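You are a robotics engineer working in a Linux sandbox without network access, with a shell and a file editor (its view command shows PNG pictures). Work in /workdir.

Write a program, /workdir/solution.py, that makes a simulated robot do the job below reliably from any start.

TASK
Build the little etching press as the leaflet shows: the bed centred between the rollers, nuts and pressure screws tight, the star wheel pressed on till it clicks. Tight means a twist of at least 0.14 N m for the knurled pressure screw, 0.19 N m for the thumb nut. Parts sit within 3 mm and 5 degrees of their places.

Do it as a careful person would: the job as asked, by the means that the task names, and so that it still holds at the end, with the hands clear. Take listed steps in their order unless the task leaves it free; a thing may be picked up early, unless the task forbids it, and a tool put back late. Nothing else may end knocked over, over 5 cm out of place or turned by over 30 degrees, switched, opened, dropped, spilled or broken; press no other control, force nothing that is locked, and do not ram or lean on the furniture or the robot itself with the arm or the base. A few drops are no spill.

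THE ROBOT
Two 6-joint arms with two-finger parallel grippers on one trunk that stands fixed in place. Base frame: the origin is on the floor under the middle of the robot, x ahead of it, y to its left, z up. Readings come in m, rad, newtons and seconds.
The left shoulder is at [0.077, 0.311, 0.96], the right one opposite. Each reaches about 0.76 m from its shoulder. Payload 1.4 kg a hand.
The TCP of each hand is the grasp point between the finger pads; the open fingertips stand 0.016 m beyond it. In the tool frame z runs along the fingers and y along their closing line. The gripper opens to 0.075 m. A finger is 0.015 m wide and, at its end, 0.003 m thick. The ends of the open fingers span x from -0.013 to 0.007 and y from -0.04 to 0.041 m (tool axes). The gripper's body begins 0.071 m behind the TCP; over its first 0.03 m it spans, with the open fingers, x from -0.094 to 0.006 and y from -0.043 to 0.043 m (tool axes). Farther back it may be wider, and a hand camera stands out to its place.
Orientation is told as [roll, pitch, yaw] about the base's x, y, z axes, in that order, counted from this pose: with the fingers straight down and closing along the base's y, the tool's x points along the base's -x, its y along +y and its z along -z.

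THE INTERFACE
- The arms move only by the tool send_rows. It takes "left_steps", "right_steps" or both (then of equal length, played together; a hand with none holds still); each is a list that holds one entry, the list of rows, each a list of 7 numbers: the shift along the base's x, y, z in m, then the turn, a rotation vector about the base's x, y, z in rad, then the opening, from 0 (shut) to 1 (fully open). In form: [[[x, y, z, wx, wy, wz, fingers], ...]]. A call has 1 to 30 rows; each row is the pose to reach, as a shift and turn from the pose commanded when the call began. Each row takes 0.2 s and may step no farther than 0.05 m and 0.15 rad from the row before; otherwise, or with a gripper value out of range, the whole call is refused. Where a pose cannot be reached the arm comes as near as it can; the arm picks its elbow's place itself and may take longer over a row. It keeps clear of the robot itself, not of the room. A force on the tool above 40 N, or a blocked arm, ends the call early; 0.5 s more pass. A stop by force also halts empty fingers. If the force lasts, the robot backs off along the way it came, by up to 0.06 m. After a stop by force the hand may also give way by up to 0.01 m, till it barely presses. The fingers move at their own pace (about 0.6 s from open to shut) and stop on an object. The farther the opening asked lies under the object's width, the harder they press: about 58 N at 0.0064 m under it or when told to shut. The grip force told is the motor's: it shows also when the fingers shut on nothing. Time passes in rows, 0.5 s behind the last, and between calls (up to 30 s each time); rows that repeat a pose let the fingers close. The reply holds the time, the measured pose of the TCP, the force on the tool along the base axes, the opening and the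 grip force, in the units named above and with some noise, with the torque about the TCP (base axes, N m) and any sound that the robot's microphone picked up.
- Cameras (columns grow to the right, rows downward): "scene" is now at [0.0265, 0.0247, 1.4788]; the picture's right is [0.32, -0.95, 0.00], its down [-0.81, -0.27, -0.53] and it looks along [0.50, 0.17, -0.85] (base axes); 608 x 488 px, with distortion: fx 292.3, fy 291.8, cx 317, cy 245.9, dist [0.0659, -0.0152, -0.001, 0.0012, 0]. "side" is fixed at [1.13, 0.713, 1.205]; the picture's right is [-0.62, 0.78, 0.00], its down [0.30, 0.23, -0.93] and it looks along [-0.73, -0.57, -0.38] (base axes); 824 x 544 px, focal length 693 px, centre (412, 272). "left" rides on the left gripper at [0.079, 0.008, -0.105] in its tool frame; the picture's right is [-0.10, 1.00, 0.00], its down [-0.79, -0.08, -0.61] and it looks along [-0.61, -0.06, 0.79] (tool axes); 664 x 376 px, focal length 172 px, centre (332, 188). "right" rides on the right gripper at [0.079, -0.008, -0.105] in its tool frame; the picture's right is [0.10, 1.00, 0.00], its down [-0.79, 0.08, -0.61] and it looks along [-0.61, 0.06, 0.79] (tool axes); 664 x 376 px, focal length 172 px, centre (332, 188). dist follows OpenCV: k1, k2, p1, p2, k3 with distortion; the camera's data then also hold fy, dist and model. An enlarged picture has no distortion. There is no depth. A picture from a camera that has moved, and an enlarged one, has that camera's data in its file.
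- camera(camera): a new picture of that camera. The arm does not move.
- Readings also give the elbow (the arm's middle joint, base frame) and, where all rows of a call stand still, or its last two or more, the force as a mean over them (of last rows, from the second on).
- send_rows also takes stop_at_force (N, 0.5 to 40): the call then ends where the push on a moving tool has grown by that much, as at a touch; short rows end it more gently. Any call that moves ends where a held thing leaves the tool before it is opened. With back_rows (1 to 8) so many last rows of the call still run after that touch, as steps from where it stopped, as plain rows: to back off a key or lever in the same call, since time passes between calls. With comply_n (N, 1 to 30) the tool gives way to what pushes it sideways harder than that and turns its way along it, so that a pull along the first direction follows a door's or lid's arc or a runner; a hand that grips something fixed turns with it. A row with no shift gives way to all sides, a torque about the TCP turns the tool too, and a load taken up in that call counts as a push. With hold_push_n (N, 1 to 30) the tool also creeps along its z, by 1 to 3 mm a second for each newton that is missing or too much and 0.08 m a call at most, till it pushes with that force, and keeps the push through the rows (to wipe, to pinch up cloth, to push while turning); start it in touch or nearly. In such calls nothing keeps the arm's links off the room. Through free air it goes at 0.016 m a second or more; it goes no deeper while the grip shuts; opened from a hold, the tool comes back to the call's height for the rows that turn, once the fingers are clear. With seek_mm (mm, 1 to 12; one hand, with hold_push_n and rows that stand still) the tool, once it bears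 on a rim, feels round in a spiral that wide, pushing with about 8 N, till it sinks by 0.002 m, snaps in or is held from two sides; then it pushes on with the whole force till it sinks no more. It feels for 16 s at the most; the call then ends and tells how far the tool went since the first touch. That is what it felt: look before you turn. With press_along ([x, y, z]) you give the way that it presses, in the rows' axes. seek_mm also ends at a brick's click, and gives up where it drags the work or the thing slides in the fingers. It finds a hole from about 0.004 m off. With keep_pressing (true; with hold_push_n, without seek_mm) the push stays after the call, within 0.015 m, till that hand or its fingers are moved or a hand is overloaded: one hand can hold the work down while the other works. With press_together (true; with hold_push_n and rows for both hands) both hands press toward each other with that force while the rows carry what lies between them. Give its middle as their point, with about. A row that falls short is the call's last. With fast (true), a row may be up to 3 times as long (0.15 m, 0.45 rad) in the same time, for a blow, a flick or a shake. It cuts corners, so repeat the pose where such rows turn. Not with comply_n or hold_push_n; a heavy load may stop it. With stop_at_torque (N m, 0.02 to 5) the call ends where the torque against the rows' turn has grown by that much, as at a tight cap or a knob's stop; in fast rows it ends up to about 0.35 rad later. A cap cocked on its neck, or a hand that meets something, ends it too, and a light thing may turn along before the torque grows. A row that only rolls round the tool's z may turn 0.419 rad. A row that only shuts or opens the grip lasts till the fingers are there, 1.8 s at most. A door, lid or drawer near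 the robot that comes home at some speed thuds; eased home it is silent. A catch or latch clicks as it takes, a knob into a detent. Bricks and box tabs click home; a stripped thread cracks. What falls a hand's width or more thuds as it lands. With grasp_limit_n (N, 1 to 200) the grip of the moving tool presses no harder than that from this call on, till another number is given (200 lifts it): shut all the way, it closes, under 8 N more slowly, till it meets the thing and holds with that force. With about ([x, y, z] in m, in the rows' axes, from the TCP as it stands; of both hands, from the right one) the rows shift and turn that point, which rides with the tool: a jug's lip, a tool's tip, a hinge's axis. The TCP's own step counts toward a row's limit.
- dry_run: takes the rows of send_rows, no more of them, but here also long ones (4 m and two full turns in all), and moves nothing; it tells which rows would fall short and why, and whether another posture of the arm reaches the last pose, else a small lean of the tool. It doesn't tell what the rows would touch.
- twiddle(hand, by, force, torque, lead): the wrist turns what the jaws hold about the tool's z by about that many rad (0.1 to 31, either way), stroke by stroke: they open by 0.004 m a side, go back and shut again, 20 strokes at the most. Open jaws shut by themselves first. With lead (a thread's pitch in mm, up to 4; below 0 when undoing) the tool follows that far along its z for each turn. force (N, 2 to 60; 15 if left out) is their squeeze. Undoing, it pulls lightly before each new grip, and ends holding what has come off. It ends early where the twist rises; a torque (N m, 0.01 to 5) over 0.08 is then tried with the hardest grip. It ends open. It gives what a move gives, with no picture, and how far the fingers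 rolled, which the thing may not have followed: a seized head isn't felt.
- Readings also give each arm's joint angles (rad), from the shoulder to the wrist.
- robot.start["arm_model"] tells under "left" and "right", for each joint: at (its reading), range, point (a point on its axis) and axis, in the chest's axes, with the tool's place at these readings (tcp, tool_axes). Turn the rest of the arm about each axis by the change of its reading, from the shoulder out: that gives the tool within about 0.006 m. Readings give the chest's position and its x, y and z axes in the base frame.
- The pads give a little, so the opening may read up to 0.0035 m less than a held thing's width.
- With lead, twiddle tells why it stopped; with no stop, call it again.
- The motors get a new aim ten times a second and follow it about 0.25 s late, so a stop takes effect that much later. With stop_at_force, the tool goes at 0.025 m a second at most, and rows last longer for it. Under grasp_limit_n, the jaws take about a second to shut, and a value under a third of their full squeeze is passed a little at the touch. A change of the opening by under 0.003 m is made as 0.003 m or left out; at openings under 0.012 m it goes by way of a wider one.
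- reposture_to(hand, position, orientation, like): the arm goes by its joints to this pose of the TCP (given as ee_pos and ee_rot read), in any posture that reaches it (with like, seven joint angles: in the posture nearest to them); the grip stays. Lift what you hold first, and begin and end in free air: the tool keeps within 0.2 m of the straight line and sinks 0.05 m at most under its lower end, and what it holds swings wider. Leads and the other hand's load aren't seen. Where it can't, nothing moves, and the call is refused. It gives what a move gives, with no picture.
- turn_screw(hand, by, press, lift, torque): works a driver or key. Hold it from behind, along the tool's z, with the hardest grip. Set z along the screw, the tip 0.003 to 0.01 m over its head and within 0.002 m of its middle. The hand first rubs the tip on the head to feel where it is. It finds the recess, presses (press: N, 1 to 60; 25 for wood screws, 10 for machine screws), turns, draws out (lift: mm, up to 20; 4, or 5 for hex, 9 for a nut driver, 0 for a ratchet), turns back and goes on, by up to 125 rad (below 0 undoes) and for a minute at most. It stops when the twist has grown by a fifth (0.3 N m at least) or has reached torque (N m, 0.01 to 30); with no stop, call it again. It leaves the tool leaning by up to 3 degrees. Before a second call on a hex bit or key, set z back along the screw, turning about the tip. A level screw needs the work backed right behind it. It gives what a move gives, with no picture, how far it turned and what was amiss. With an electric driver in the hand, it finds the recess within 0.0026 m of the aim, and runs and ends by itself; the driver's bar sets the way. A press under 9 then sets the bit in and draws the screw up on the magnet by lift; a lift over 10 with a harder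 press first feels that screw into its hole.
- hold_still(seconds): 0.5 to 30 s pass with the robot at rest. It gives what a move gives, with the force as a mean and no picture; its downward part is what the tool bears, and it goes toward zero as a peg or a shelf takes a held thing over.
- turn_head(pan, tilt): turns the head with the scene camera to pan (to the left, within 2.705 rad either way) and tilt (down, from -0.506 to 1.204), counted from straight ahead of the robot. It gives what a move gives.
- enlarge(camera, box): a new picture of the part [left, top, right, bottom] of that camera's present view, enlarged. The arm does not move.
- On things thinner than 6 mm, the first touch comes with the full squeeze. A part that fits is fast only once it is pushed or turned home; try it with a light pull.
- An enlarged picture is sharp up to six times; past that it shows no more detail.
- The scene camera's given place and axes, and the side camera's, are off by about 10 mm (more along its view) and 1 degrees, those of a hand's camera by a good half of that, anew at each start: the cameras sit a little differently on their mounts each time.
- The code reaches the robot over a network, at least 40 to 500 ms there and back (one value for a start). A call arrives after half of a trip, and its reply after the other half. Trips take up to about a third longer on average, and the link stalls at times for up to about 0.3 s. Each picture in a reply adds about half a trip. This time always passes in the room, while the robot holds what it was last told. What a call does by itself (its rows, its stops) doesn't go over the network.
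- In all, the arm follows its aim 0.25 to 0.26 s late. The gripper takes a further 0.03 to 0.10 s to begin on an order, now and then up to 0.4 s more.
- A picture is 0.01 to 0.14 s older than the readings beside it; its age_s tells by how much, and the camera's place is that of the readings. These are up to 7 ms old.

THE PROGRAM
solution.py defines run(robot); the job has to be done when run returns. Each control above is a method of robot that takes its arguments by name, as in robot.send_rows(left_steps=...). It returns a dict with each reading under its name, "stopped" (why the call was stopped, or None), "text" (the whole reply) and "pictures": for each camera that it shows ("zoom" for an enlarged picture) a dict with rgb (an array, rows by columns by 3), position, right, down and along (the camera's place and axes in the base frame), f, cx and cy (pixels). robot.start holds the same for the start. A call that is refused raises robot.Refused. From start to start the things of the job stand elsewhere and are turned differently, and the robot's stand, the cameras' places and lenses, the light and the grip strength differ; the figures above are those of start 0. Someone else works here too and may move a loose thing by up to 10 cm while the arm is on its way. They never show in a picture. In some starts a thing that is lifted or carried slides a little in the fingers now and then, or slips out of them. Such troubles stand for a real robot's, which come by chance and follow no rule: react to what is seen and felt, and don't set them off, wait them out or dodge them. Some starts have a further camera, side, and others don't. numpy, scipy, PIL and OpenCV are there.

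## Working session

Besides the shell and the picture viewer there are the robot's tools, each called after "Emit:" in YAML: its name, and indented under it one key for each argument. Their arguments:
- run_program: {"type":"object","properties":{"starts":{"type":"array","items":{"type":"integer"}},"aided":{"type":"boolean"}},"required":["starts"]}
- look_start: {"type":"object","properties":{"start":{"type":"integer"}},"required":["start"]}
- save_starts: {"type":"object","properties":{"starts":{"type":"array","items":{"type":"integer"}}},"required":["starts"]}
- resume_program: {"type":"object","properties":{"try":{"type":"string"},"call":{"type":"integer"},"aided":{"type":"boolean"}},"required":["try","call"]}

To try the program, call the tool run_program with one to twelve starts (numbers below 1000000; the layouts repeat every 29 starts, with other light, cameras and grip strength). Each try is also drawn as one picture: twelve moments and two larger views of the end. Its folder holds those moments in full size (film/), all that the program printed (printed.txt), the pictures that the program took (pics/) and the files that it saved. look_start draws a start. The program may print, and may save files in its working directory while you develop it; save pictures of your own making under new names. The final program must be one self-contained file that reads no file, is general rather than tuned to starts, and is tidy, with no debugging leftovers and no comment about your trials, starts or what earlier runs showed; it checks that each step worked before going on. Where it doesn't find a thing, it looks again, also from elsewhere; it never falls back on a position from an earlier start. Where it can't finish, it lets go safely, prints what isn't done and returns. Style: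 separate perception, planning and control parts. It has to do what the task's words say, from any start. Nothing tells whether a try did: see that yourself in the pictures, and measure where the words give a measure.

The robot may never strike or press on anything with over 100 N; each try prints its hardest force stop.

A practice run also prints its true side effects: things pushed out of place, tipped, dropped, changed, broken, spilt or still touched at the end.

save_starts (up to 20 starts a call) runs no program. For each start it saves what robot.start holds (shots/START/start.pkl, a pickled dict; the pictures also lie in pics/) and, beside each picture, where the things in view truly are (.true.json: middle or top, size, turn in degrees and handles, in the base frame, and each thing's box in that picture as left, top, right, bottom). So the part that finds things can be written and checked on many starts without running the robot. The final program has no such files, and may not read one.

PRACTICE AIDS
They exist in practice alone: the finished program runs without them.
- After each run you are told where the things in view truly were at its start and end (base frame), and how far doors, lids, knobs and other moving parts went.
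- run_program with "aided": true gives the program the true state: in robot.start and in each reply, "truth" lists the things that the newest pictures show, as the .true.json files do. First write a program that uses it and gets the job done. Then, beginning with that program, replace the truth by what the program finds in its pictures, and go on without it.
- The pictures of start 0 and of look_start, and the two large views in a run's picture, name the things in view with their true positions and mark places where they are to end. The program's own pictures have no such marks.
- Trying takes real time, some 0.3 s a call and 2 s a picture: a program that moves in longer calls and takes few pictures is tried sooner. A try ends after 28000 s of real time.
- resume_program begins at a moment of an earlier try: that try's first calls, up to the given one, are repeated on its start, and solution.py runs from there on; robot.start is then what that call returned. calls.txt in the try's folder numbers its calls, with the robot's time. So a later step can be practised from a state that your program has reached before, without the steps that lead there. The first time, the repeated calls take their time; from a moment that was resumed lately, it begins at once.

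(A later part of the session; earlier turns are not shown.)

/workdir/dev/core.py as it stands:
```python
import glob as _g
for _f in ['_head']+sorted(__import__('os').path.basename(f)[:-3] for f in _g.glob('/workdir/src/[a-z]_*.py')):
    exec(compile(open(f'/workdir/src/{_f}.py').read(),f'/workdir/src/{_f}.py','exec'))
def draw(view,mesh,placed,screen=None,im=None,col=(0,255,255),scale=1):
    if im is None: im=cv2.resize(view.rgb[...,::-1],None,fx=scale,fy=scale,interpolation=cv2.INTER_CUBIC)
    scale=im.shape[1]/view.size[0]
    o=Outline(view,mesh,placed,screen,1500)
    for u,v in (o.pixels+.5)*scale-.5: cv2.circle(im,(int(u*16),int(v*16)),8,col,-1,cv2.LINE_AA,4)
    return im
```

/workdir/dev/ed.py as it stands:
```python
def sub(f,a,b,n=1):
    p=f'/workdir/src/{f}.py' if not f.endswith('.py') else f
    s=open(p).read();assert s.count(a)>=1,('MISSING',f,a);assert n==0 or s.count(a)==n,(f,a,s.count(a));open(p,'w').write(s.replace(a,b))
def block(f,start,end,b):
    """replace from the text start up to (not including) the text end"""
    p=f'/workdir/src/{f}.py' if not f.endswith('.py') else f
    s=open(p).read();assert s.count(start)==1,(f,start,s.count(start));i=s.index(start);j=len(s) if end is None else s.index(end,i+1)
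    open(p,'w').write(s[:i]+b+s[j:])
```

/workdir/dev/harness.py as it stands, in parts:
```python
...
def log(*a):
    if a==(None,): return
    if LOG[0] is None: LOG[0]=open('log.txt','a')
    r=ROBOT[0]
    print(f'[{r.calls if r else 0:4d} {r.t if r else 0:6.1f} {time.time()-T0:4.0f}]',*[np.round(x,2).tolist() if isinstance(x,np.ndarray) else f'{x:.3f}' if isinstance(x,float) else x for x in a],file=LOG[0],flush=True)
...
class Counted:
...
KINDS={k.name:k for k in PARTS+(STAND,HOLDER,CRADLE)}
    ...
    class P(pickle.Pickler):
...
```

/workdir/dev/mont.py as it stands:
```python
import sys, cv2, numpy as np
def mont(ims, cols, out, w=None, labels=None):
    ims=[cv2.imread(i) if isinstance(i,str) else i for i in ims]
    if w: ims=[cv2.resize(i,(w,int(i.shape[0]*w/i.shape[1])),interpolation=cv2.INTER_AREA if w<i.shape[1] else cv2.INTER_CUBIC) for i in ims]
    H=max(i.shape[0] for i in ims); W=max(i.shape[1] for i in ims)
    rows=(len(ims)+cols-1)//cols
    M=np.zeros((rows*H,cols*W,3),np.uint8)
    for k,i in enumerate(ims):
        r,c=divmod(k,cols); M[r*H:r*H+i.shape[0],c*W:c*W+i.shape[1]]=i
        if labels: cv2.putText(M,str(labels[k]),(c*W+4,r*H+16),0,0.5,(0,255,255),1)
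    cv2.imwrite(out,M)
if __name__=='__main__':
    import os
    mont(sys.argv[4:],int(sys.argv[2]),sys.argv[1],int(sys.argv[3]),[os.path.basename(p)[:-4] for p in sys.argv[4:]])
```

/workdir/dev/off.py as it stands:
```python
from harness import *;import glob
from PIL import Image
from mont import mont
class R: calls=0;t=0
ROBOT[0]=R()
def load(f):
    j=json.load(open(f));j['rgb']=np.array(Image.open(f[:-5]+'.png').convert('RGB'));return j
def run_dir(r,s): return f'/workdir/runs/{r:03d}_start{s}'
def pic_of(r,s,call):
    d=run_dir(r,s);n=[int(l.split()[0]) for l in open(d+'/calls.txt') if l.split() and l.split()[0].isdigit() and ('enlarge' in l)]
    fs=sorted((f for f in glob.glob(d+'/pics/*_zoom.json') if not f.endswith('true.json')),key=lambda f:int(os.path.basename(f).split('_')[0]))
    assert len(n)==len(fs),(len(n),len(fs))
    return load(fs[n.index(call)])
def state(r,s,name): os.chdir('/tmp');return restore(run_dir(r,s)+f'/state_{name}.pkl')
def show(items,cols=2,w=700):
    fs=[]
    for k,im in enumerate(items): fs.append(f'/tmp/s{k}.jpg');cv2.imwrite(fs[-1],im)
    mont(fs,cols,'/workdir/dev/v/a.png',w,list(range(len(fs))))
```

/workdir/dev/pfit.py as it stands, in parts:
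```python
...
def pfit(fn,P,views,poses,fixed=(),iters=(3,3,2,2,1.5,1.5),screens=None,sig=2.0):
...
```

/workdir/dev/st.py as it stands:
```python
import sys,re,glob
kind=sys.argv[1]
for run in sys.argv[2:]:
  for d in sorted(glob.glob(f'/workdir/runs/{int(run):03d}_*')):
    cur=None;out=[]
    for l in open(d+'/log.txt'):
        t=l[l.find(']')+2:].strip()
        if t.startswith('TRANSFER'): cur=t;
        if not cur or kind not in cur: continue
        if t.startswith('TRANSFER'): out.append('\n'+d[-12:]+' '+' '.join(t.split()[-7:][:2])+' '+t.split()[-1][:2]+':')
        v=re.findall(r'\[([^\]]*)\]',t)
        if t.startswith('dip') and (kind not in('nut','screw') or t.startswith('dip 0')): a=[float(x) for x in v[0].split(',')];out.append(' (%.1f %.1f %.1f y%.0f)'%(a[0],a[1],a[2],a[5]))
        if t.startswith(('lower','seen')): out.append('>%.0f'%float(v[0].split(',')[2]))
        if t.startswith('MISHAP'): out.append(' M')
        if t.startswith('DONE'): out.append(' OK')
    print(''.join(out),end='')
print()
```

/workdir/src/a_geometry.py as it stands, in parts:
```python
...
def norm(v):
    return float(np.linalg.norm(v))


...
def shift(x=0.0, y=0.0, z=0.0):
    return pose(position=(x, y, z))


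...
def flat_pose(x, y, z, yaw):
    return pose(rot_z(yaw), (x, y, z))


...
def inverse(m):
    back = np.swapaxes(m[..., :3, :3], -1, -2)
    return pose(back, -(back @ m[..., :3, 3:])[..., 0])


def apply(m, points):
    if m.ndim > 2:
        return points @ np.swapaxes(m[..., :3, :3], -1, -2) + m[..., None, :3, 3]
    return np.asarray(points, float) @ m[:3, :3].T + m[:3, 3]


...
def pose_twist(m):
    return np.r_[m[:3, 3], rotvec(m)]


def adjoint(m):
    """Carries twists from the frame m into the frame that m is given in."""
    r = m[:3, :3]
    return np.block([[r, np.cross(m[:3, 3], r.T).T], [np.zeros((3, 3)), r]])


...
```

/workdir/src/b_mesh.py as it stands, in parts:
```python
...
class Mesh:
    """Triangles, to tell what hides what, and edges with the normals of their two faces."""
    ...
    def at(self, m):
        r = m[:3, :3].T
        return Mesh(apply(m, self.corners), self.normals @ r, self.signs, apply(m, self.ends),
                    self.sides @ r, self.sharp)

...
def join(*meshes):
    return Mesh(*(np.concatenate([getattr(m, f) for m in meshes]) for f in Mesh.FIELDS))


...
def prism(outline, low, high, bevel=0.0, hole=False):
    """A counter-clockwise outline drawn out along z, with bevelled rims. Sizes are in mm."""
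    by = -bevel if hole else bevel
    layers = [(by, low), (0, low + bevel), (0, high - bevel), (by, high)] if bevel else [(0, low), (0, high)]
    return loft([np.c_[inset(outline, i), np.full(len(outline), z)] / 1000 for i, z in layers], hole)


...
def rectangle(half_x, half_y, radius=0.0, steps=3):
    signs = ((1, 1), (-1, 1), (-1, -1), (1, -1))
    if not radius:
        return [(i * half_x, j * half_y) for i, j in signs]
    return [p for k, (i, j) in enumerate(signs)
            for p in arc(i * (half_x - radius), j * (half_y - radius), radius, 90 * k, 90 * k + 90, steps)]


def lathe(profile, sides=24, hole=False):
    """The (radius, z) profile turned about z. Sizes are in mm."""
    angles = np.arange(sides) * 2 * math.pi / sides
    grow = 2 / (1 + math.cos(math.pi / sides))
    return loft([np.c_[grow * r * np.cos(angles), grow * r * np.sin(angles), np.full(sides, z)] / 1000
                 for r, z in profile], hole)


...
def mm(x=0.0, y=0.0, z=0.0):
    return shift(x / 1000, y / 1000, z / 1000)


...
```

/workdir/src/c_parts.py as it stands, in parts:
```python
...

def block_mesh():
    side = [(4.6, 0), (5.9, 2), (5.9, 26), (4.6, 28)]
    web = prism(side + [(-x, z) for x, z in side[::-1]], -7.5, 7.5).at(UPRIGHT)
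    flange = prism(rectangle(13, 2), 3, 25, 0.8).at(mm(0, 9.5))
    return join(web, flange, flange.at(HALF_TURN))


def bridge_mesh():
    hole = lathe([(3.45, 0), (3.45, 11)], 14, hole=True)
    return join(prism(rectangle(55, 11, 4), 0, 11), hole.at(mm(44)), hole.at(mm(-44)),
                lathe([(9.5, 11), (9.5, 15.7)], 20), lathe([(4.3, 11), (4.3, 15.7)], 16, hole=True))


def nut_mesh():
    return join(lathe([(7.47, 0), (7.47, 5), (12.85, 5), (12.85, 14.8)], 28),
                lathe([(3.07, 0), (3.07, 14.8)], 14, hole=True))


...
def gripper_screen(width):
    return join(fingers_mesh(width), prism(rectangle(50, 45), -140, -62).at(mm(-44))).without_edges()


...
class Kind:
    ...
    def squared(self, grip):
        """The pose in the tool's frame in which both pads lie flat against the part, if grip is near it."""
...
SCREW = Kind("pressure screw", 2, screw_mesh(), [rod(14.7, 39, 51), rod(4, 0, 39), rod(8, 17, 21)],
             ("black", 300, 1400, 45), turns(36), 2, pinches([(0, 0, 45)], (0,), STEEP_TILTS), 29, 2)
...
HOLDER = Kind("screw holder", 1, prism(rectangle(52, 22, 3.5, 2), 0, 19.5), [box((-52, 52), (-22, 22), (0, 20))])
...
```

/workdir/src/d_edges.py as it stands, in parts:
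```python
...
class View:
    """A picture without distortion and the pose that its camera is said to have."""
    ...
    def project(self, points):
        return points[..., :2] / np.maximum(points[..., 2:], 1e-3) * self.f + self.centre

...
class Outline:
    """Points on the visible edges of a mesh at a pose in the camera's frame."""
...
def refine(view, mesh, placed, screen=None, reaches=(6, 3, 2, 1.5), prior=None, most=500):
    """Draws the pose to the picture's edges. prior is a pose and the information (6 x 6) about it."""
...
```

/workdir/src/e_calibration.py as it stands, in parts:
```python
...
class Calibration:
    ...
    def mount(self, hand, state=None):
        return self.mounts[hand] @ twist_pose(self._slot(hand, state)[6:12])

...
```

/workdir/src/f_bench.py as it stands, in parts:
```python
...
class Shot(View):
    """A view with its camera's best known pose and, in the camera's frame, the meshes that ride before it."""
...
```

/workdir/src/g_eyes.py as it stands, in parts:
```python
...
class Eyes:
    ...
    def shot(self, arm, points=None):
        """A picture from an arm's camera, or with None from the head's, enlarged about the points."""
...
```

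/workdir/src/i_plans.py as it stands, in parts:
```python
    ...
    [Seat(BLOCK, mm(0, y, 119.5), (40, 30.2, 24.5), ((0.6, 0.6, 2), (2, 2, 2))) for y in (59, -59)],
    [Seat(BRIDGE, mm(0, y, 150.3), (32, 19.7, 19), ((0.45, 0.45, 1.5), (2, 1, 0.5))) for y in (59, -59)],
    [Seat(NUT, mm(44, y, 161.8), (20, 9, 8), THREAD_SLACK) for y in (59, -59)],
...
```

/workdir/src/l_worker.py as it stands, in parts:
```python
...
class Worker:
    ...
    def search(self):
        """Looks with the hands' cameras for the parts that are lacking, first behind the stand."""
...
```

```bash
cd /workdir/dev; python - <<'E'
import json,glob
S=set()
for t in json.load(open(glob.glob('/workdir/shots/0/pics/*scene.true.json')[0]))['things']: S.add((t['name'],tuple(t['size'])))
print(sorted(S))
E
cat > t2.py <<'E'
from off import *
import re
# collect the bridge's close-ups: pose from a wide search about the logged lying pose
items=[]
for r,s,st in ((39,0,'5'),(39,1,'5'),(39,9,'5'),(39,13,'5'),(39,17,'5'),(35,3,'5'),(35,8,'5')):
    b=state(r,s,st);cal=b.worker.calibration;at=None
    for l in open(run_dir(r,s)+'/log.txt'):
        m=re.match(r'\[ *(\d+).*?\] lying \d+ (left|right) bridge ([\d.]+) .*\[(.*)\] (.*)',l)
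        m2=re.match(r'\[ *(\d+).*?\] close \d+ (left|right) bridge',l)
        if 'width' in l: at=None
        if m and float(m[3])>.6: at=flat_pose(*np.array(eval(m[4]))/1000,float(m[5])*DEG)
        elif not(m2 and at is not None): continue
        m=m or m2;hand=m[2];shot=Shot(pic_of(r,s,int(m[1])),hand,cal);scr=gripper_screen(.038).at(inverse(cal.mount(hand)))
        f=search(shot,BRIDGE.mesh,[inverse(shot.camera)@at],.004,scr)
        if f.score>.6: shot._tones={};items.append((shot,f.placed,scr))
print(len(items));pickle.dump([(dict(rgb=s.rgb,f=s.f,cx=s.centre[0]+.5,cy=s.centre[1]+.5,right=EX,down=EY,along=EZ,position=0*EX),p,c) for s,p,c in items],open('/tmp/bridges.pkl','wb'))
E
python t2.py; cat > t3.py <<'E'
from off import *
from pfit import pfit
I=pickle.load(open('/tmp/bridges.pkl','rb'));V=[View(i[0]) for i in I];P=[i[1] for i in I];S=[i[2] for i in I]
order=np.argsort([-v.f/norm(p[:3,3]) for v,p in zip(V,P)])
ims=[]
for k in order[[0,3,9,15,25,35]]:
    u=V[k].project(apply(P[k],BRIDGE.bounds));c=u.mean(0).astype(int);h=int(np.ptp(u,axis=0).max()*.55)
    im=np.pad(V[k].rgb,((200,200),(200,200),(0,0)))[c[1]+200-h:c[1]+200+h,c[0]+200-h:c[0]+200+h,::-1]
    ims.append(cv2.resize((255*(im/255)**.6).astype(np.uint8)[::-1,::-1],(520,520),interpolation=cv2.INTER_CUBIC))
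show(ims,3,520)
E
python t3.py
```

```text
[('bearing block', (0.023, 0.026, 0.028)), ('bridge', (0.022, 0.11, 0.016)), ('knurled pressure screw', (0.029, 0.029, 0.051)), ('long drive roller', (0.036, 0.036, 0.156)), ('press bed', (0.101, 0.22, 0.022)), ('press stand', (0.132, 0.224, 0.17)), ('roller cradle', (0.082, 0.14, 0.014)), ('short pressure roller', (0.036, 0.036, 0.132)), ('star wheel', (0.124, 0.124, 0.027)), ('thumb nut', (0.026, 0.026, 0.015))]
64
```

View /workdir/dev/v/a.png

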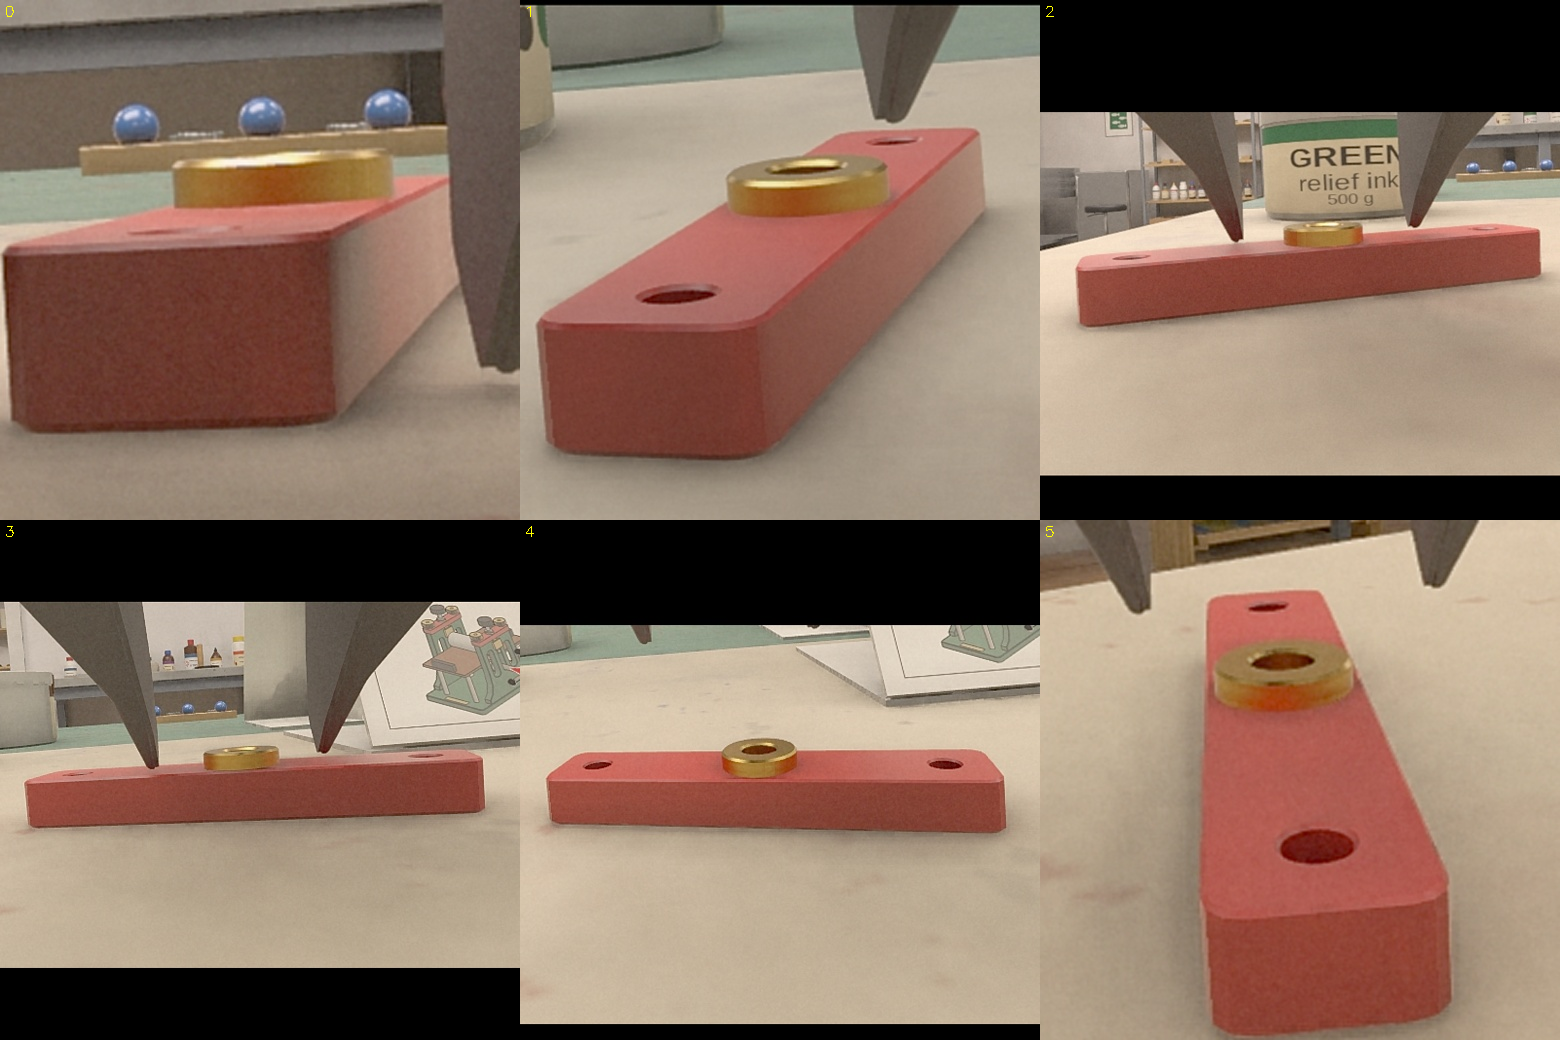

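```bash
cd /workdir/dev; sed -n 1,29p ../src/b_mesh.py; cat > t3.py <<'E'
from off import *
from pfit import pfit
I=pickle.load(open('/tmp/bridges.pkl','rb'));V=[View(i[0]) for i in I];P=[i[1]@shift(z=-.0003) for i in I];S=[i[2] for i in I]
def plain(P):
    hole = lathe([(P['h'], 0), (P['h'], P['t'])], 14, hole=True)
    return join(prism(rectangle(55, P['w'], P['r']), 0, P['t']), hole.at(mm(P['x'])), hole.at(mm(-P['x'])), lathe([(P['R'], P['t']), (P['R'], P['T'])], 20), lathe([(P['H'], P['t']), (P['H'], P['T'])], 16, hole=True))
def bev(P):
    hole = lathe([(P['h'], 0), (P['h'], P['t'])], 14, hole=True)
    return join(prism(rectangle(55, P['w'], P['r']), 0, P['t'],P['b']), hole.at(mm(P['x'])), hole.at(mm(-P['x'])), lathe([(P['R'], P['t']), (P['R'], P['T']-P['c']),(P['R']-P['c'], P['T'])], 20), lathe([(P['H'], P['t']), (P['H'], P['T'])], 16, hole=True))
print(np.mean([refine(v,BRIDGE.mesh,p,s).score for v,p,s in zip(V,P,S)]))
for fn,P0 in ((plain,dict(h=3.45,t=11.5,w=11,r=4,x=44,R=9.5,T=16,H=4.3)),(bev,dict(h=3.45,t=12,w=11,r=3.5,x=44,R=9.5,T=16,H=4.3,b=.6,c=.5))):
    Q,poses=pfit(fn,P0,V,P,screens=S,iters=(3,2,2,1.5,1.5,1.5));m=fn(Q)
    print(np.mean([refine(v,m,p,s).score for v,p,s in zip(V,poses,S)]))
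E
python t3.py | cut -c1-300
```

```text
# ======================================================================================
# Perception: solid shapes as meshes
# ======================================================================================
class Mesh:
    """Triangles, to tell what hides what, and edges with the normals of their two faces."""
    FIELDS = ("corners", "normals", "signs", "ends", "sides", "sharp")

    def __init__(self, *arrays):
        self.corners, self.normals, self.signs, self.ends, self.sides, self.sharp = arrays

    def at(self, m):
        r = m[:3, :3].T
        return Mesh(apply(m, self.corners), self.normals @ r, self.signs, apply(m, self.ends),
                    self.sides @ r, self.sharp)

    def without_edges(self):
        return Mesh(self.corners, self.normals, self.signs, self.ends[:0], self.sides[:0], self.sharp[:0])


def join(*meshes):
    return Mesh(*(np.concatenate([getattr(m, f) for m in meshes]) for f in Mesh.FIELDS))


def loft(rings, hole=False, crease=35):
    """The solid (or hole) through counter-clockwise rings of points, listed from the bottom up."""
    rings = np.asarray(rings, float)
    after = np.roll(rings, -1, axis=1)
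    a, b, c, d = rings[:-1], after[:-1], after[1:], rings[1:]
    walls = np.cross(c - a, d - b)
0.7661918929094775
[0.85, 0.8, 0.83, 0.79, 0.74, 0.68, 0.91, 0.87, 0.8, 0.9, 0.9, 0.86, 0.86, 0.89, 0.86, 0.86, 0.85, 0.84, 0.84, 0.84, 0.84, 0.78, 0.83, 0.77, 0.85, 0.83, 0.8, 0.79, 0.74, 0.86, 0.83, 0.76, 0.83, 0.83, 0.77, 0.88, 0.87, 0.76, 0.83, 0.83, 0.82, 0.76, 0.82, 0.69, 0.76, 0.75, 0.73, 0.73, 0.81, 0.84, 0.83
h=3.35, t=11.15, w=10.89, r=4.11, x=43.96, R=9.01, T=15.40, H=3.99
0.812238224489607
[0.85, 0.8, 0.8, 0.76, 0.71, 0.74, 0.86, 0.81, 0.76, 0.84, 0.85, 0.82, 0.8, 0.86, 0.84, 0.83, 0.83, 0.8, 0.77, 0.8, 0.74, 0.71, 0.82, 0.77, 0.82, 0.79, 0.77, 0.76, 0.72, 0.78, 0.78, 0.75, 0.78, 0.79, 0.77, 0.82, 0.81, 0.76, 0.8, 0.81, 0.78, 0.77, 0.77, 0.76, 0.73, 0.76, 0.78, 0.75, 0.8, 0.85, 0.81, 
h=3.36, t=11.67, w=11.00, r=4.30, x=44.38, R=9.34, T=15.73, H=4.04, b=0.32, c=0.45
0.77942789877713
```

```bash
cd /workdir/dev; cat > t3.py <<'E'
from off import *
from pfit import pfit
I=pickle.load(open('/tmp/bridges.pkl','rb'));V=[View(i[0]) for i in I];P=[i[1] for i in I];S=[i[2] for i in I]
def plain(P):
    hole = lathe([(P['h'], 0), (P['h'], P['th'])], 14, hole=True)
    return join(prism(rectangle(55, P['w'], P['r']), P['l'], P['t']), hole.at(mm(P['x'])), hole.at(mm(-P['x'])), lathe([(P['R'], 12), (P['R'], P['T'])], 20), lathe([(P['H'], 12), (P['H'], P['T'])], 16, hole=True))
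def soft(m):
    m.sharp=m.sharp&(np.abs(m.sides[:,:,2]).min(1)<.3);return m
def bev(P,f=lambda m:m):
    hole = f(lathe([(P['h'], 0), (P['h'], 12-P['hc']),(P['h']+P['hc'], 12)], 14, hole=True))
    return join(f(prism(rectangle(55, P['w'], P['r']), 0, 12,P['b'])), hole.at(mm(P['x'])), hole.at(mm(-P['x'])), f(lathe([(P['R'], 12), (P['R'], 16-P['c']),(P['R']-P['c'], 16)], 20)), f(lathe([(P['H'], 12), (P['H'], 16-P['Hc']),(P['H']+P['Hc'], 16)], 16, hole=True)))
A=dict(h=3.35,t=11.55,th=11.55,l=.4,w=10.9,r=4.1,x=44,R=9,T=15.8,H=4)
P=[refine(v,plain(A),p@shift(z=-.0004),s).placed for v,p,s in zip(V,P,S)]
B=dict(h=3.3,w=11,r=4,x=44,R=9,H=3.8,b=.6,c=.5,hc=.5,Hc=.5)
for fn,P0,fx in ((plain,A,('th',)),(bev,B,()),(lambda P:bev(P,soft),B,())):
    Q,poses=pfit(fn,P0,V,P,fx,screens=S,iters=(2,2,1.5,1.5,1.5));m=fn(Q)
    print('score',np.mean([refine(v,m,p,s).score for v,p,s in zip(V,poses,S)]))
    b=state(39,0,'mishap402');w=b.worker;arm=w.arms['left'];cal=w.calibration
    for call in (403,417,430,272):
        mount=cal.mount('left');shot=Shot(pic_of(39,0,call),'left',cal,[gripper_screen(arm.width).at(inverse(mount))])
        grip=BRIDGE.squared(arm.grip);carry=adjoint(inverse(grip)@shift(*PINCH));spread=carry@GRIP_PLAY@carry.T
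        placed=inverse(mount)@grip;o=''
        for k in (0,2,4):
            g=placed@shift(-.002*k,0,-.0003*k-.0004)
            f=refine(shot,m,g,shot.near[0],(8,6,4,3,2,1.5,1.5),(g,np.linalg.inv(spread)));o+=' | %.2f %s'%(f.score,(pose_twist(inverse(placed)@f.placed)*1000).round(1)[:3])
        print('c',call,o)
E
python t3.py | grep -v '^\[' | cut -c1-300
```

```text
h=3.37, t=11.50, l=0.32, w=10.97, r=4.04, x=43.94, R=9.27, T=15.85, H=3.98
score 0.8324636769072035
c 403  | 0.76 [-5.   0.1 -1.3] | 0.77 [-5.2  0.1 -1.3] | 0.75 [-5.3  0.1 -1.4]
c 417  | 0.74 [-4.8  0.  -1.3] | 0.75 [-5.6  0.1 -1.5] | 0.75 [-5.9  0.1 -1.6]
c 430  | 0.65 [-2.  -0.2 -0.7] | 0.64 [-3.5 -0.  -1. ] | 0.71 [-6.   0.1 -1.2]
c 272  | 0.61 [-0.8 -0.5 -1.5] | 0.67 [-4.2  0.  -2.2] | 0.80 [-5.1  0.2 -2.5]
h=3.42, w=11.08, r=4.16, x=43.98, R=9.39, H=3.91, b=0.46, c=0.46, hc=0.42, Hc=0.32
score 0.7861387514743163
c 403  | 0.80 [-5.7  0.2 -1.6] | 0.80 [-5.9  0.2 -1.6] | 0.80 [-6.1  0.2 -1.7]
c 417  | 0.77 [-5.5  0.2 -1.7] | 0.77 [-6.   0.2 -1.7] | 0.78 [-6.2  0.2 -1.8]
c 430  | 0.75 [-5.6  0.1 -1.3] | 0.74 [-5.9  0.2 -1.3] | 0.75 [-6.2  0.2 -1.4]
c 272  | 0.81 [-5.9  0.4 -2.8] | 0.81 [-6.2  0.4 -2.9] | 0.82 [-6.4  0.5 -2.9]
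h=3.42, w=10.93, r=4.04, x=44.08, R=9.40, H=4.08, b=0.55, c=0.53, hc=0.45, Hc=0.46
score 0.8581198971064363
c 403  | 0.82 [-5.2  0.2 -1.5] | 0.82 [-5.4  0.2 -1.5] | 0.85 [-6.   0.3 -1.6]
c 417  | 0.80 [-4.5  0.1 -1.4] | 0.79 [-4.8  0.2 -1.5] | 0.80 [-5.1  0.2 -1.5]
c 430  | 0.77 [-4.6  0.1 -1. ] | 0.77 [-4.8  0.1 -1.1] | 0.77 [-5.1  0.2 -1.1]
c 272  | 0.62 [ 0.3 -0.6 -1.3] | 0.82 [-5.1  0.3 -2.6] | 0.82 [-5.3  0.4 -2.7]
```

```bash
cd /workdir/dev; python - <<'E'
from ed import *
sub('b_mesh.py','''    def without_edges(self):''','''    def softened(self):
        """Of the two edges of a fine bevel, only that at the upright wall shows."""
        walled = np.abs(self.sides[:, :, 2]).min(1) < 0.3
        return Mesh(self.corners, self.normals, self.signs, self.ends, self.sides, self.sharp & walled)

    def without_edges(self):''')
block('c_parts.py','def bridge_mesh','def nut_mesh','''def bridge_mesh():
    hole = lathe([(3.42, 0), (3.42, 11.55), (3.87, 12)], 14, hole=True)
    return join(prism(rectangle(55, 10.95, 4), 0, 12, 0.55), hole.at(mm(44)), hole.at(mm(-44)),
                lathe([(9.4, 12), (9.4, 15.5), (8.9, 16)], 20),
                lathe([(4.05, 12), (4.05, 15.55), (4.5, 16)], 16, hole=True)).softened()


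''')
sub('i_plans.py','mm(0, y, 150.3), (32, 19.7, 19)','mm(0, y, 150), (32, 20, 19.3)')
E
sed -n '/def bridge_mesh/,/def screw_mesh/p' ../src/c_parts.py
cat > t2.py <<'E'
from off import *
import re
kind=KINDS[sys.argv[1]];items=[];N=kind.name
for r,s,st in ((39,0,'5'),(39,1,'5'),(39,9,'5'),(39,13,'5'),(39,17,'5'),(35,3,'5'),(35,8,'5')):
    b=state(r,s,st);cal=b.worker.calibration;at=None
    for l in open(run_dir(r,s)+'/log.txt'):
        m=re.match(r'\[ *(\d+).*?\] lying \d+ (left|right) '+N+r' ([\d.]+) .*\[(.*)\] (.*)',l)
        m2=re.match(r'\[ *(\d+).*?\] close \d+ (left|right) '+N,l)
        if 'width' in l: at=None
        if m and float(m[3])>.6: at=flat_pose(*np.array(eval(m[4]))/1000,float(m[5])*DEG)
        elif not(m2 and at is not None): continue
        m=m or m2;hand=m[2];shot=Shot(pic_of(r,s,int(m[1])),hand,cal);scr=gripper_screen(kind.width+.016).at(inverse(cal.mount(hand)))
        if kind is SCREW: scr=join(scr,*[t.kind.mesh.without_edges().at(inverse(shot.camera)@t.at) for t in b.bench.things if t.kind is HOLDER])
        f=search(shot,kind.mesh,[inverse(shot.camera)@at],.004,scr)
        if f.score>.6: shot._tones={};items.append((shot,f.placed,scr))
print(len(items));pickle.dump([(dict(rgb=s.rgb,f=s.f,cx=s.centre[0]+.5,cy=s.centre[1]+.5,right=EX,down=EY,along=EZ,position=0*EX),p,c) for s,p,c in items],open(f'/tmp/{N}.pkl','wb'))
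V=[i[0] for i in items];P=[i[1] for i in items]
order=np.argsort([-v.f/norm(p[:3,3]) for v,p in zip(V,P)])
for n,k in enumerate(order[[0,5,15,len(order)*2//3]]):
    u=V[k].project(apply(P[k],kind.bounds));c=u.mean(0).astype(int);h=int(np.ptp(u,axis=0).max()*.45)
    V[k].rgb=(255*(V[k].rgb/255)**.6).astype(np.uint8)
    im=np.pad(V[k].rgb,((200,200),(200,200),(0,0)))[c[1]+200-h:c[1]+200+h,c[0]+200-h:c[0]+200+h,::-1]
    im=cv2.resize(im,(400,400),interpolation=cv2.INTER_CUBIC)
    for p in Outline(V[k],kind.mesh,P[k],items[k][2],100).pixels: cv2.circle(im,tuple(((p-c+h+.5)*200/h).astype(int)),1,(255,0,0),-1)
    cv2.imwrite(f'/tmp/{N[-3:]}{n}.png',im[::-1,::-1])
E
python t2.py "thumb nut"; python t2.py "pressure screw"; python t2.py "bearing block"; python -c "
from mont import mont
mont([f'/tmp/{k}{n}.png' for k in ('nut','rew','ock') for n in range(4)],4,'v/a.png',400,list(range(12)))"
```

```text
def bridge_mesh():
    hole = lathe([(3.45, 0), (3.45, 11)], 14, hole=True)
    return join(prism(rectangle(55, 11, 4), 0, 11), hole.at(mm(44)), hole.at(mm(-44)),
                lathe([(9.5, 11), (9.5, 15.7)], 20), lathe([(4.3, 11), (4.3, 15.7)], 16, hole=True))


def nut_mesh():
    return join(lathe([(7.47, 0), (7.47, 5), (12.85, 5), (12.85, 14.8)], 28),
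                lathe([(3.07, 0), (3.07, 14.8)], 14, hole=True))


def screw_mesh():
93
39
46Traceback (most recent call last):
  File "<stdin>", line 2, in <module>
  File "/workdir/dev/ed.py", line 3, in sub
    s=open(p).read();assert s.count(a)>=1,('MISSING',f,a);assert n==0 or s.count(a)==n,(f,a,s.count(a));open(p,'w').write(s.replace(a,b))
      ~~~~^^^
FileNotFoundError: [Errno 2] No such file or directory: 'b_mesh.py'
```

View /workdir/dev/v/a.png

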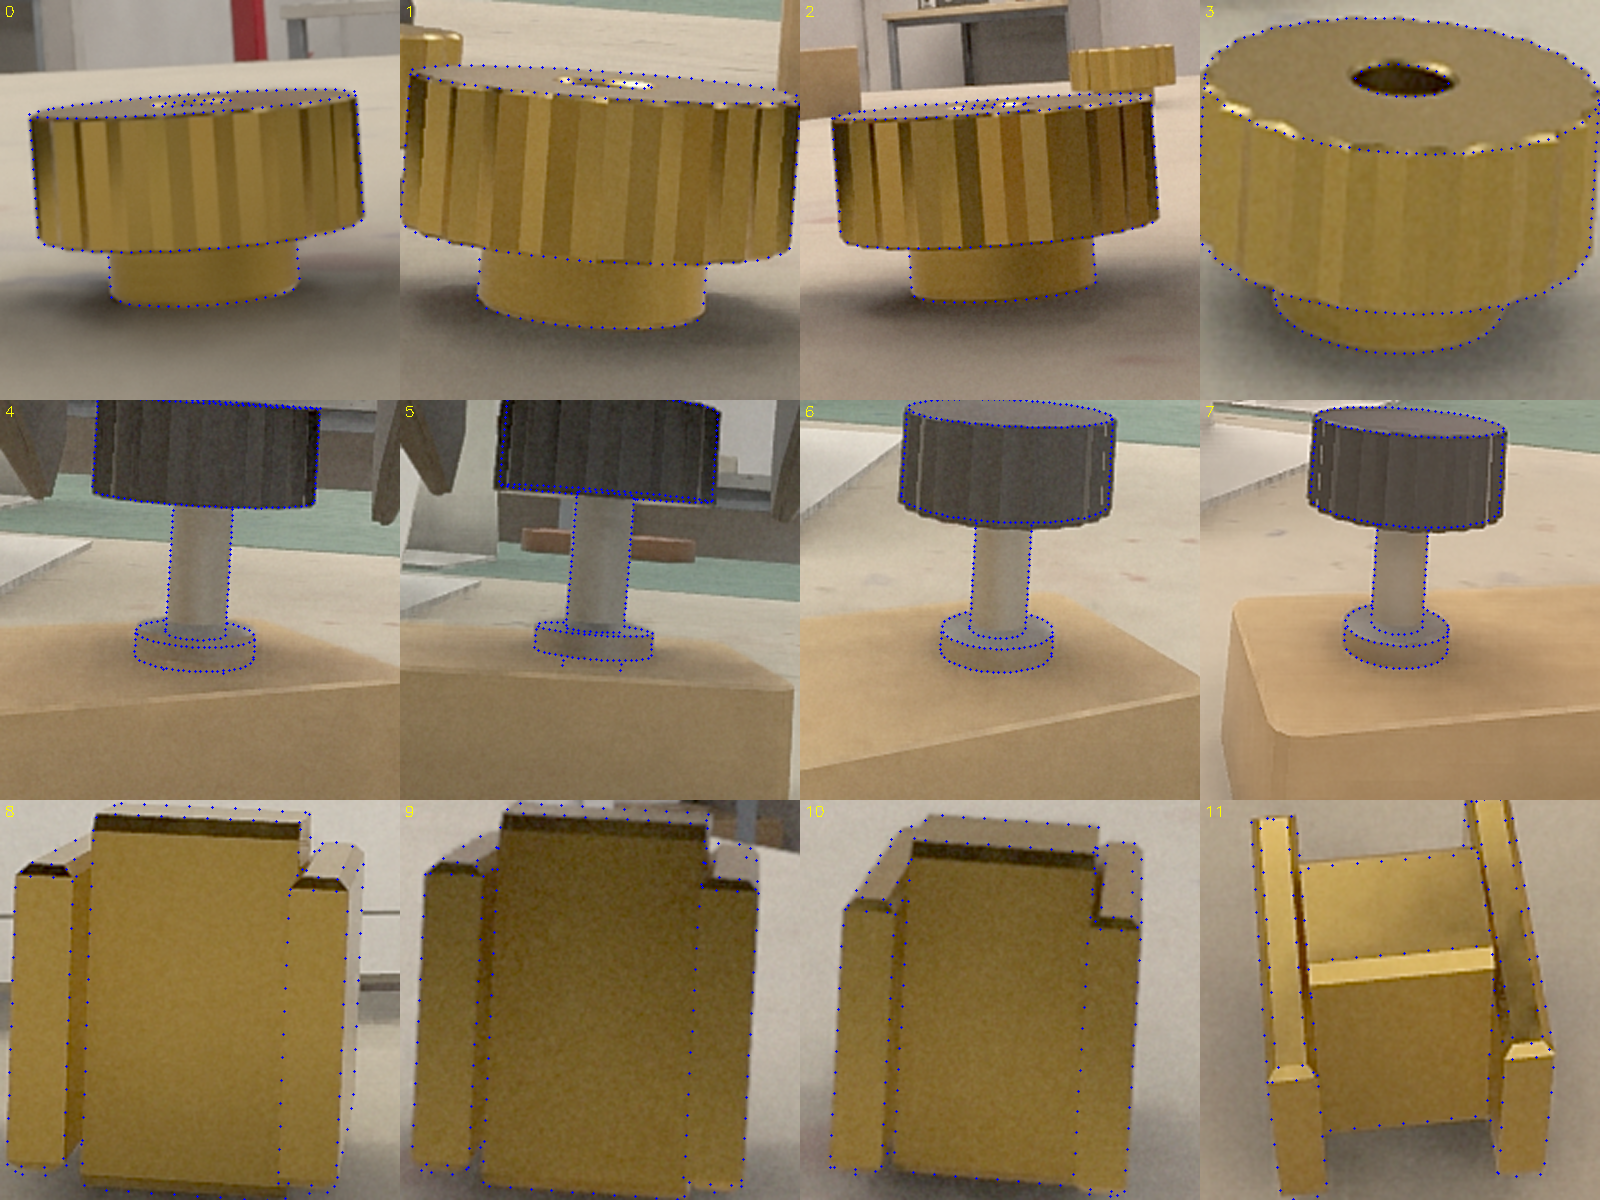

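```bash
cd /workdir/dev; cat ed.py; cat > t3.py <<'E'
from off import *
from pfit import pfit
def blk(P):
    side = [(P['w']-P['c'], 0), (P['w'], P['d']), (P['w'], 28-P['d']), (P['w']-P['c'], 28)]
    web = prism(side + [(-x, z) for x, z in side[::-1]], -P['y'], P['y']).at(UPRIGHT)
    flange = prism(rectangle(P['L'], (P['Y']-P['y'])/2), P['l'], P['h'], P['b']).at(mm(0, (P['Y']+P['y'])/2))
    return join(web, flange, flange.at(HALF_TURN))
def scr(P):
    return lathe([(3, 0), (P['r'], 1), (P['r'], P['a']), (P['c'], P['a']), (P['c'], P['b']), (P['r'], P['b']), (P['r'], P['k']), (P['R'], P['k']),(P['R'], 50.8)], 28)
for N,fn,P0,fx in (('bearing block',blk,dict(w=5.9,c=1,d=1,y=7.5,Y=11.5,L=13,l=3,h=25,b=.8),('Y',)),('pressure screw',scr,dict(r=3.9,a=17.5,b=20.5,c=7.8,k=38.7,R=14.4),('R',))):
    I=pickle.load(open(f'/tmp/{N}.pkl','rb'));V=[View(i[0]) for i in I];P=[i[1] for i in I];S=[i[2] for i in I]
    print('before',np.mean([refine(v,KINDS[N].mesh,p,s).score for v,p,s in zip(V,P,S)]))
    Q,poses=pfit(fn,P0,V,P,fx,screens=S,iters=(3,2,2,1.5,1.5,1.5));m=fn(Q)
    print('score',np.mean([refine(v,m,p,s).score for v,p,s in zip(V,poses,S)]))
E
python t3.py | grep -v '^\[' | cut -c1-300
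```

```text
def sub(f,a,b,n=1):
    p=f'/workdir/src/{f}.py' if not f.endswith('.py') else f
    s=open(p).read();assert s.count(a)>=1,('MISSING',f,a);assert n==0 or s.count(a)==n,(f,a,s.count(a));open(p,'w').write(s.replace(a,b))
def block(f,start,end,b):
    """replace from the text start up to (not including) the text end"""
    p=f'/workdir/src/{f}.py' if not f.endswith('.py') else f
    s=open(p).read();assert s.count(start)==1,(f,start,s.count(start));i=s.index(start);j=len(s) if end is None else s.index(end,i+1)
    open(p,'w').write(s[:i]+b+s[j:])
before 0.8294644381662875
w=6.08, c=1.30, d=1.25, y=7.54, L=12.94, l=3.21, h=24.92, b=0.73
score 0.8625894757313958
before 0.7084693410465472
r=3.81, a=18.72, b=21.63, c=7.75, k=38.50
score 0.8489739442025641
```

```bash
cd /workdir/dev; python st.py nut 39 | cut -c1-330 | sed 's/ y-\?[0-9]*)/)/g;s/TRANSFER//' | cut -c1-250; python st.py screw 39 | sed 's/ y-\?[0-9]*)/)/g;s/TRANSFER//' | cut -c1-200;  python st.py block 39 | sed 's/ y-\?[0-9]*)/)/g;s/TRANSFER//' | cut -c1-200 | grep ") *>*[0-9]* ("
```

```text
s/039_start0 thumb nut 25: (-0.3 -0.2 7.2)>8 (-0.3 0.0 7.2)>7 (0.1 0.4 7.1)>7 (-1.1 0.2 7.0)>7 (0.8 0.5 6.9)>7 (-0.5 0.2 7.7)>7 (0.2 -0.1 6.9)>7 (-1.7 -0.1 6.9)>7 (2.0 0.3 6.9)>5 OK
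s/039_start0 thumb nut 35: (-0.2 0.1 8.6)>6 OK
s/039_start0 thumb nut 30: M
s/039_start0 thumb nut 20: (0.2 0.3 7.0)>8 (0.1 0.0 7.3)>8 (0.1 0.9 7.2)>8 (-0.7 0.4 7.3)>8 (0.6 0.1 7.3)>8 (-0.3 1.1 7.1)>8 (-0.2 -1.0 6.8)>7 (-1.3 -0.3 6.8)>7 (1.0 -0.4 6.4)>7 M (-0.4 0.3 7.0)>7 (0.1 0.3 7.4)>8 (-0.1 0.1 6.7)>7 (-0.9 -0.1 7.0)>8 (1
s/039_start0 thumb nut 30: (-0.1 0.0 6.5)>5 OK
s/039_start1 thumb nut 50: (1.7 -1.0 7.9)>8 (1.7 1.0 6.8)>8 (-0.1 0.4 7.7)>8 (0.8 -0.5 6.8)>7 (0.6 0.2 7.5)>9 (2.3 -2.1 8.1)>9 (1.0 -0.2 5.2)>6 OK
s/039_start1 thumb nut 50: (-0.5 -0.6 6.8)>7 (0.5 -0.1 7.9)>7 (-0.1 -0.2 4.8)>8 (-0.5 -0.4 6.7)>8 (1.3 0.4 5.3)>6 OK
s/039_start1 thumb nut 40: (0.0 -0.6 4.9)>6 OK
s/039_start1 thumb nut 50: (1.4 -0.1 7.2)>6 OK
/039_start13 thumb nut 50: (-0.5 0.1 7.4)>8 (-0.2 0.2 6.7)>8 (-0.5 0.3 7.1)>8 (-0.5 0.4 7.4)>8 (1.8 0.7 6.3)>6 OK
/039_start13 thumb nut 50: (-0.4 0.2 7.9)>8 (-0.0 -0.3 8.3)>8 (0.1 -0.3 8.2)>6 OK
/039_start13 thumb nut 50: (-0.3 -0.2 7.6)>9 (0.0 -0.2 8.3)>8 (1.1 0.3 8.4)>8 (-1.8 -0.2 7.6)>8 (1.7 0.5 7.7)>6 OK
/039_start13 thumb nut 50: (0.0 0.1 6.4)>6 OK
/039_start17 thumb nut 50: (0.2 0.9 7.2)>8 (0.2 -0.2 7.8)>8 (-0.3 0.6 7.4)>8 (-1.3 -1.2 8.1)>8 (1.1 0.3 6.8)>8 (-0.4 0.4 9.7)>8 (0.0 -0.2 7.0)>8 (-1.6 -0.6 6.1)>8 (1.5 0.9 7.7)>8 M (-0.1 -0.3 7.5)>8 (0.5 -1.0 7.6)>8 (0.3 0.2 8.3)>8 (-1.3 -1.0 7.2)>8 
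/039_start17 nut right 15:
/039_start17 thumb nut 50: (0.5 0.4 8.3)>7 (-0.3 -0.4 6.5)>7 (0.6 -0.7 8.9)>7 (-1.2 0.3 6.1)>7 (1.8 -0.7 6.6)>6 OK
/039_start17 thumb nut 40: (-0.2 -0.2 6.0)>6 OK
/039_start17 thumb nut 50: (0.1 0.7 7.6)>6 OK
s/039_start9 thumb nut 50: (0.2 -0.5 5.5)>6 OK
s/039_start9 thumb nut 50: (-0.7 0.1 6.9)>8 (-1.1 0.9 7.2)>8 (-0.3 0.5 6.9)>8 (-0.6 -0.2 6.6)>8 (-0.6 1.1 7.0)>8 (-0.3 -0.1 9.3)>8 (0.1 -0.8 5.9)>8 (-3.1 0.9 7.0)>8 (2.2 -2.0 4.9)>6 OK
s/039_start9 thumb nut 50: (-0.2 0.7 7.3)>7 (-0.1 -0.6 7.6)>8 (0.7 0.8 7.1)>8 (-1.8 -0.2 7.0)>8 (0.1 0.8 8.1)>6 OK
s/039_start9 thumb nut 50: (-0.1 0.4 5.5)>6 OK

s/039_start0 pressure screw 55: (-0.2 0.3 14.7)>7 OK
s/039_start0 pressure screw 40: (-0.7 -0.3 10.7)>7 OK
s/039_start1 pressure screw 60: (0.4 -0.0 15.0)>8 OK
s/039_start1 pressure screw 45: (-0.7 -0.4 11.5)>8 OK
/039_start13 pressure screw 60: (-3.5 -2.6 16.8)>17 (-4.6 -3.7 16.9)>18 (-0.1 -0.5 15.2)>18 (5.7 7.9 8.4)>8
/039_start13 pressure screw 60: M
/039_start13 pressure screw 60: (5.1 -0.9 26.5)>27 (9.0 4.6 25.0)>27 (9.1 5.2 25.5)>27 (-9.2 -0.7 13.5)>14 (-10.2 1.1 13.3)>13 (-1.3 -0.7 11.5)>7
/039_start13 pressure screw 60: (-0.8 0.1 17.0)>18 (0.3 -0.2 16.5)>9 (-0.1 0.1 17.4)>17 (-0.7 -0.2 17.7)>18 (0.8 -0.0 16.9)>8 (-0.2 0.3 16.5)>8 OK M M M
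/039_start17 pressure screw 60: (0.4 -0.4 16.5)>7 OK
/039_start17 pressure screw 60: (0.2 0.9 13.9)>7 OK
s/039_start9 pressure screw 60: (1.7 1.6 18.4)>18 (-0.4 0.5 11.8)>8 OK
s/039_start9 pressure screw 60: (-0.2 0.5 16.6)>9 OK
```

```bash
cd /workdir/dev; python - <<'E'
from ed import *
sub('b_mesh','''    def without_edges(self):''','''    def softened(self):
        """Of the two edges of a fine bevel, only that at the upright wall shows."""
        walled = np.abs(self.sides[:, :, 2]).min(1) < 0.3
        return Mesh(self.corners, self.normals, self.signs, self.ends, self.sides, self.sharp & walled)

    def without_edges(self):''')
block('c_parts','def block_mesh','def nut_mesh','''def block_mesh():
    side = [(4.75, 0), (6.05, 1.25), (6.05, 26.75), (4.75, 28)]
    web = prism(side + [(-x, z) for x, z in side[::-1]], -7.5, 7.5).at(UPRIGHT)
    flange = prism(rectangle(13, 2), 3.1, 25, 0.75).at(mm(0, 9.5))
    return join(web, flange, flange.at(HALF_TURN))


def bridge_mesh():
    hole = lathe([(3.42, 0), (3.42, 11.55), (3.87, 12)], 14, hole=True)
    return join(prism(rectangle(55, 10.95, 4), 0, 12, 0.55), hole.at(mm(44)), hole.at(mm(-44)),
                lathe([(9.4, 12), (9.4, 15.5), (8.9, 16)], 20),
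                lathe([(4.05, 12), (4.05, 15.55), (4.5, 16)], 16, hole=True)).softened()


''')
sub('i_plans','mm(0, y, 150.3), (32, 19.7, 19)','mm(0, y, 150), (32, 20, 19.3)')
E
python - <<'E'
import glob,re
for d in sorted(glob.glob('/workdir/runs/039_*')):
    cur='';prev=[]
    for l in open(d+'/log.txt'):
        t=l[l.find(']')+2:].strip();c=l[1:].split()[0]
        if t.startswith('TRANSFER'): cur=t
        if t.startswith('studs'): prev=t
        if t.startswith('seen') and ('nut' in cur or 'screw' in cur):
            v=eval(t[5:])
            if v[2]<(6.5 if 'nut' in cur else 10): print(d[-7:],c,cur.split()[2:4],cur.split()[-1][:2],v[:5],prev[:40] if 'nut' in cur else '')
E
```

```text
_start0 637 ['nut', 'left'] 25 [2.7, 1.2, 4.9, -4.5, 6.7] studs 0.783 77 [-0.49, -0.03, -0.02, -0.
_start0 763 ['nut', 'left'] 35 [1.1, 0.1, 6.2, -12.9, 10.7] studs 0.841 60 [-0.15, 0.29, -0.0, 0.05,
_start0 1073 ['nut', 'left'] 20 [1.8, 0.4, 5.4, 11.9, -12.5] studs 0.717 183 [-0.28, -0.03, 0.0, -0.1
_start0 1202 ['nut', 'right'] 30 [2.1, 0.5, 4.6, 5.1, 13.5] studs 0.738 250 [-0.32, -0.05, -0.04, 0.
_start0 1306 ['screw', 'right'] 55 [1.2, 1.2, 6.7, -5.9, -3.7] 
_start0 1399 ['screw', 'right'] 40 [-0.7, 0.3, 7.3, 11.3, -3.9] 
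_start1 414 ['nut', 'left'] 50 [-0.3, -0.2, 6.0, 2.2, 32.2] studs 0.000 0 [0.0, 0.0, 0.0, 0.0, 0.0, 
_start1 573 ['nut', 'right'] 50 [1.4, 0.7, 6.3, 1.6, -2.6] studs 0.701 76 [0.3, 0.15, 0.01, 0.04, 0
_start1 700 ['nut', 'right'] 40 [0.3, 0.2, 6.4, -1.5, 9.7] studs 0.746 236 [0.01, 0.0, -0.01, -0.19
_start1 805 ['nut', 'right'] 50 [0.4, 0.0, 6.1, -2.0, 3.2] studs 0.670 334 [-0.02, 0.01, 0.03, -0.0
_start1 943 ['screw', 'right'] 60 [0.7, 1.1, 7.7, 67.6, -33.5] 
_start1 1068 ['screw', 'right'] 45 [0.3, -0.2, 7.6, 5.1, -5.6] 
start13 462 ['nut', 'left'] 50 [0.9, 0.3, 6.0, -5.9, 21.7] studs 0.579 21 [-0.05, 0.13, -0.0, -0.04
start13 629 ['nut', 'left'] 50 [3.0, -0.1, 5.7, 4.0, 15.7] studs 0.585 24 [0.17, -0.38, -0.0, 0.08,
start13 868 ['nut', 'left'] 50 [1.2, 0.7, 6.0, -10.3, 9.5] studs 0.702 205 [-0.0, 0.01, -0.03, -0.1
start13 982 ['nut', 'right'] 50 [0.3, 0.4, 5.5, -6.2, 22.4] studs 0.629 445 [-0.14, -0.05, -0.0, 0.2
start13 1162 ['screw', 'right'] 60 [2.7, 6.0, 8.3, -44.6, 46.6] 
start13 1393 ['screw', 'right'] 60 [-0.5, -1.0, 7.0, -19.6, 12.8] 
start13 1451 ['screw', 'left'] 60 [1.4, -0.2, 9.0, 1.8, 13.0] 
start13 1498 ['screw', 'left'] 60 [2.4, 1.1, 7.6, -2.2, 4.5] 
start13 1514 ['screw', 'left'] 60 [2.2, 0.7, 7.5, 12.7, -51.8] 
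start17 685 ['nut', 'right'] 50 [2.6, 2.5, 5.9, 2.2, 4.4] studs 0.399 393 [-0.17, -0.15, -0.18, 0.
start17 935 ['nut', 'left'] 50 [0.6, -0.3, 5.8, -5.3, -8.4] studs 0.700 207 [0.09, -0.26, -0.04, -0.
start17 1078 ['nut', 'right'] 40 [-0.1, 0.4, 6.3, -6.6, 12.5] studs 0.768 246 [-0.06, 0.01, -0.01, -0.
start17 1201 ['nut', 'right'] 50 [-0.6, 0.0, 6.0, 8.1, 4.9] studs 0.687 378 [0.02, -0.01, -0.07, -0.
start17 1322 ['screw', 'right'] 60 [0.4, 1.4, 6.6, -12.5, 9.7] 
start17 1446 ['screw', 'right'] 60 [0.9, 0.9, 7.4, 0.0, -3.3] 
_start9 400 ['nut', 'left'] 50 [0.6, -0.4, 6.1, 2.0, 14.8] studs 0.578 147 [-0.08, 0.05, 0.03, 0.07
_start9 633 ['nut', 'left'] 50 [2.5, -0.8, 5.8, 4.6, 16.9] studs 0.642 115 [-0.33, 0.02, -0.0, -0.0
_start9 1085 ['screw', 'right'] 60 [0.6, 1.0, 8.1, 40.5, -38.6] 
_start9 1192 ['screw', 'right'] 60 [0.1, 0.6, 8.7, -8.1, -0.2] 
```

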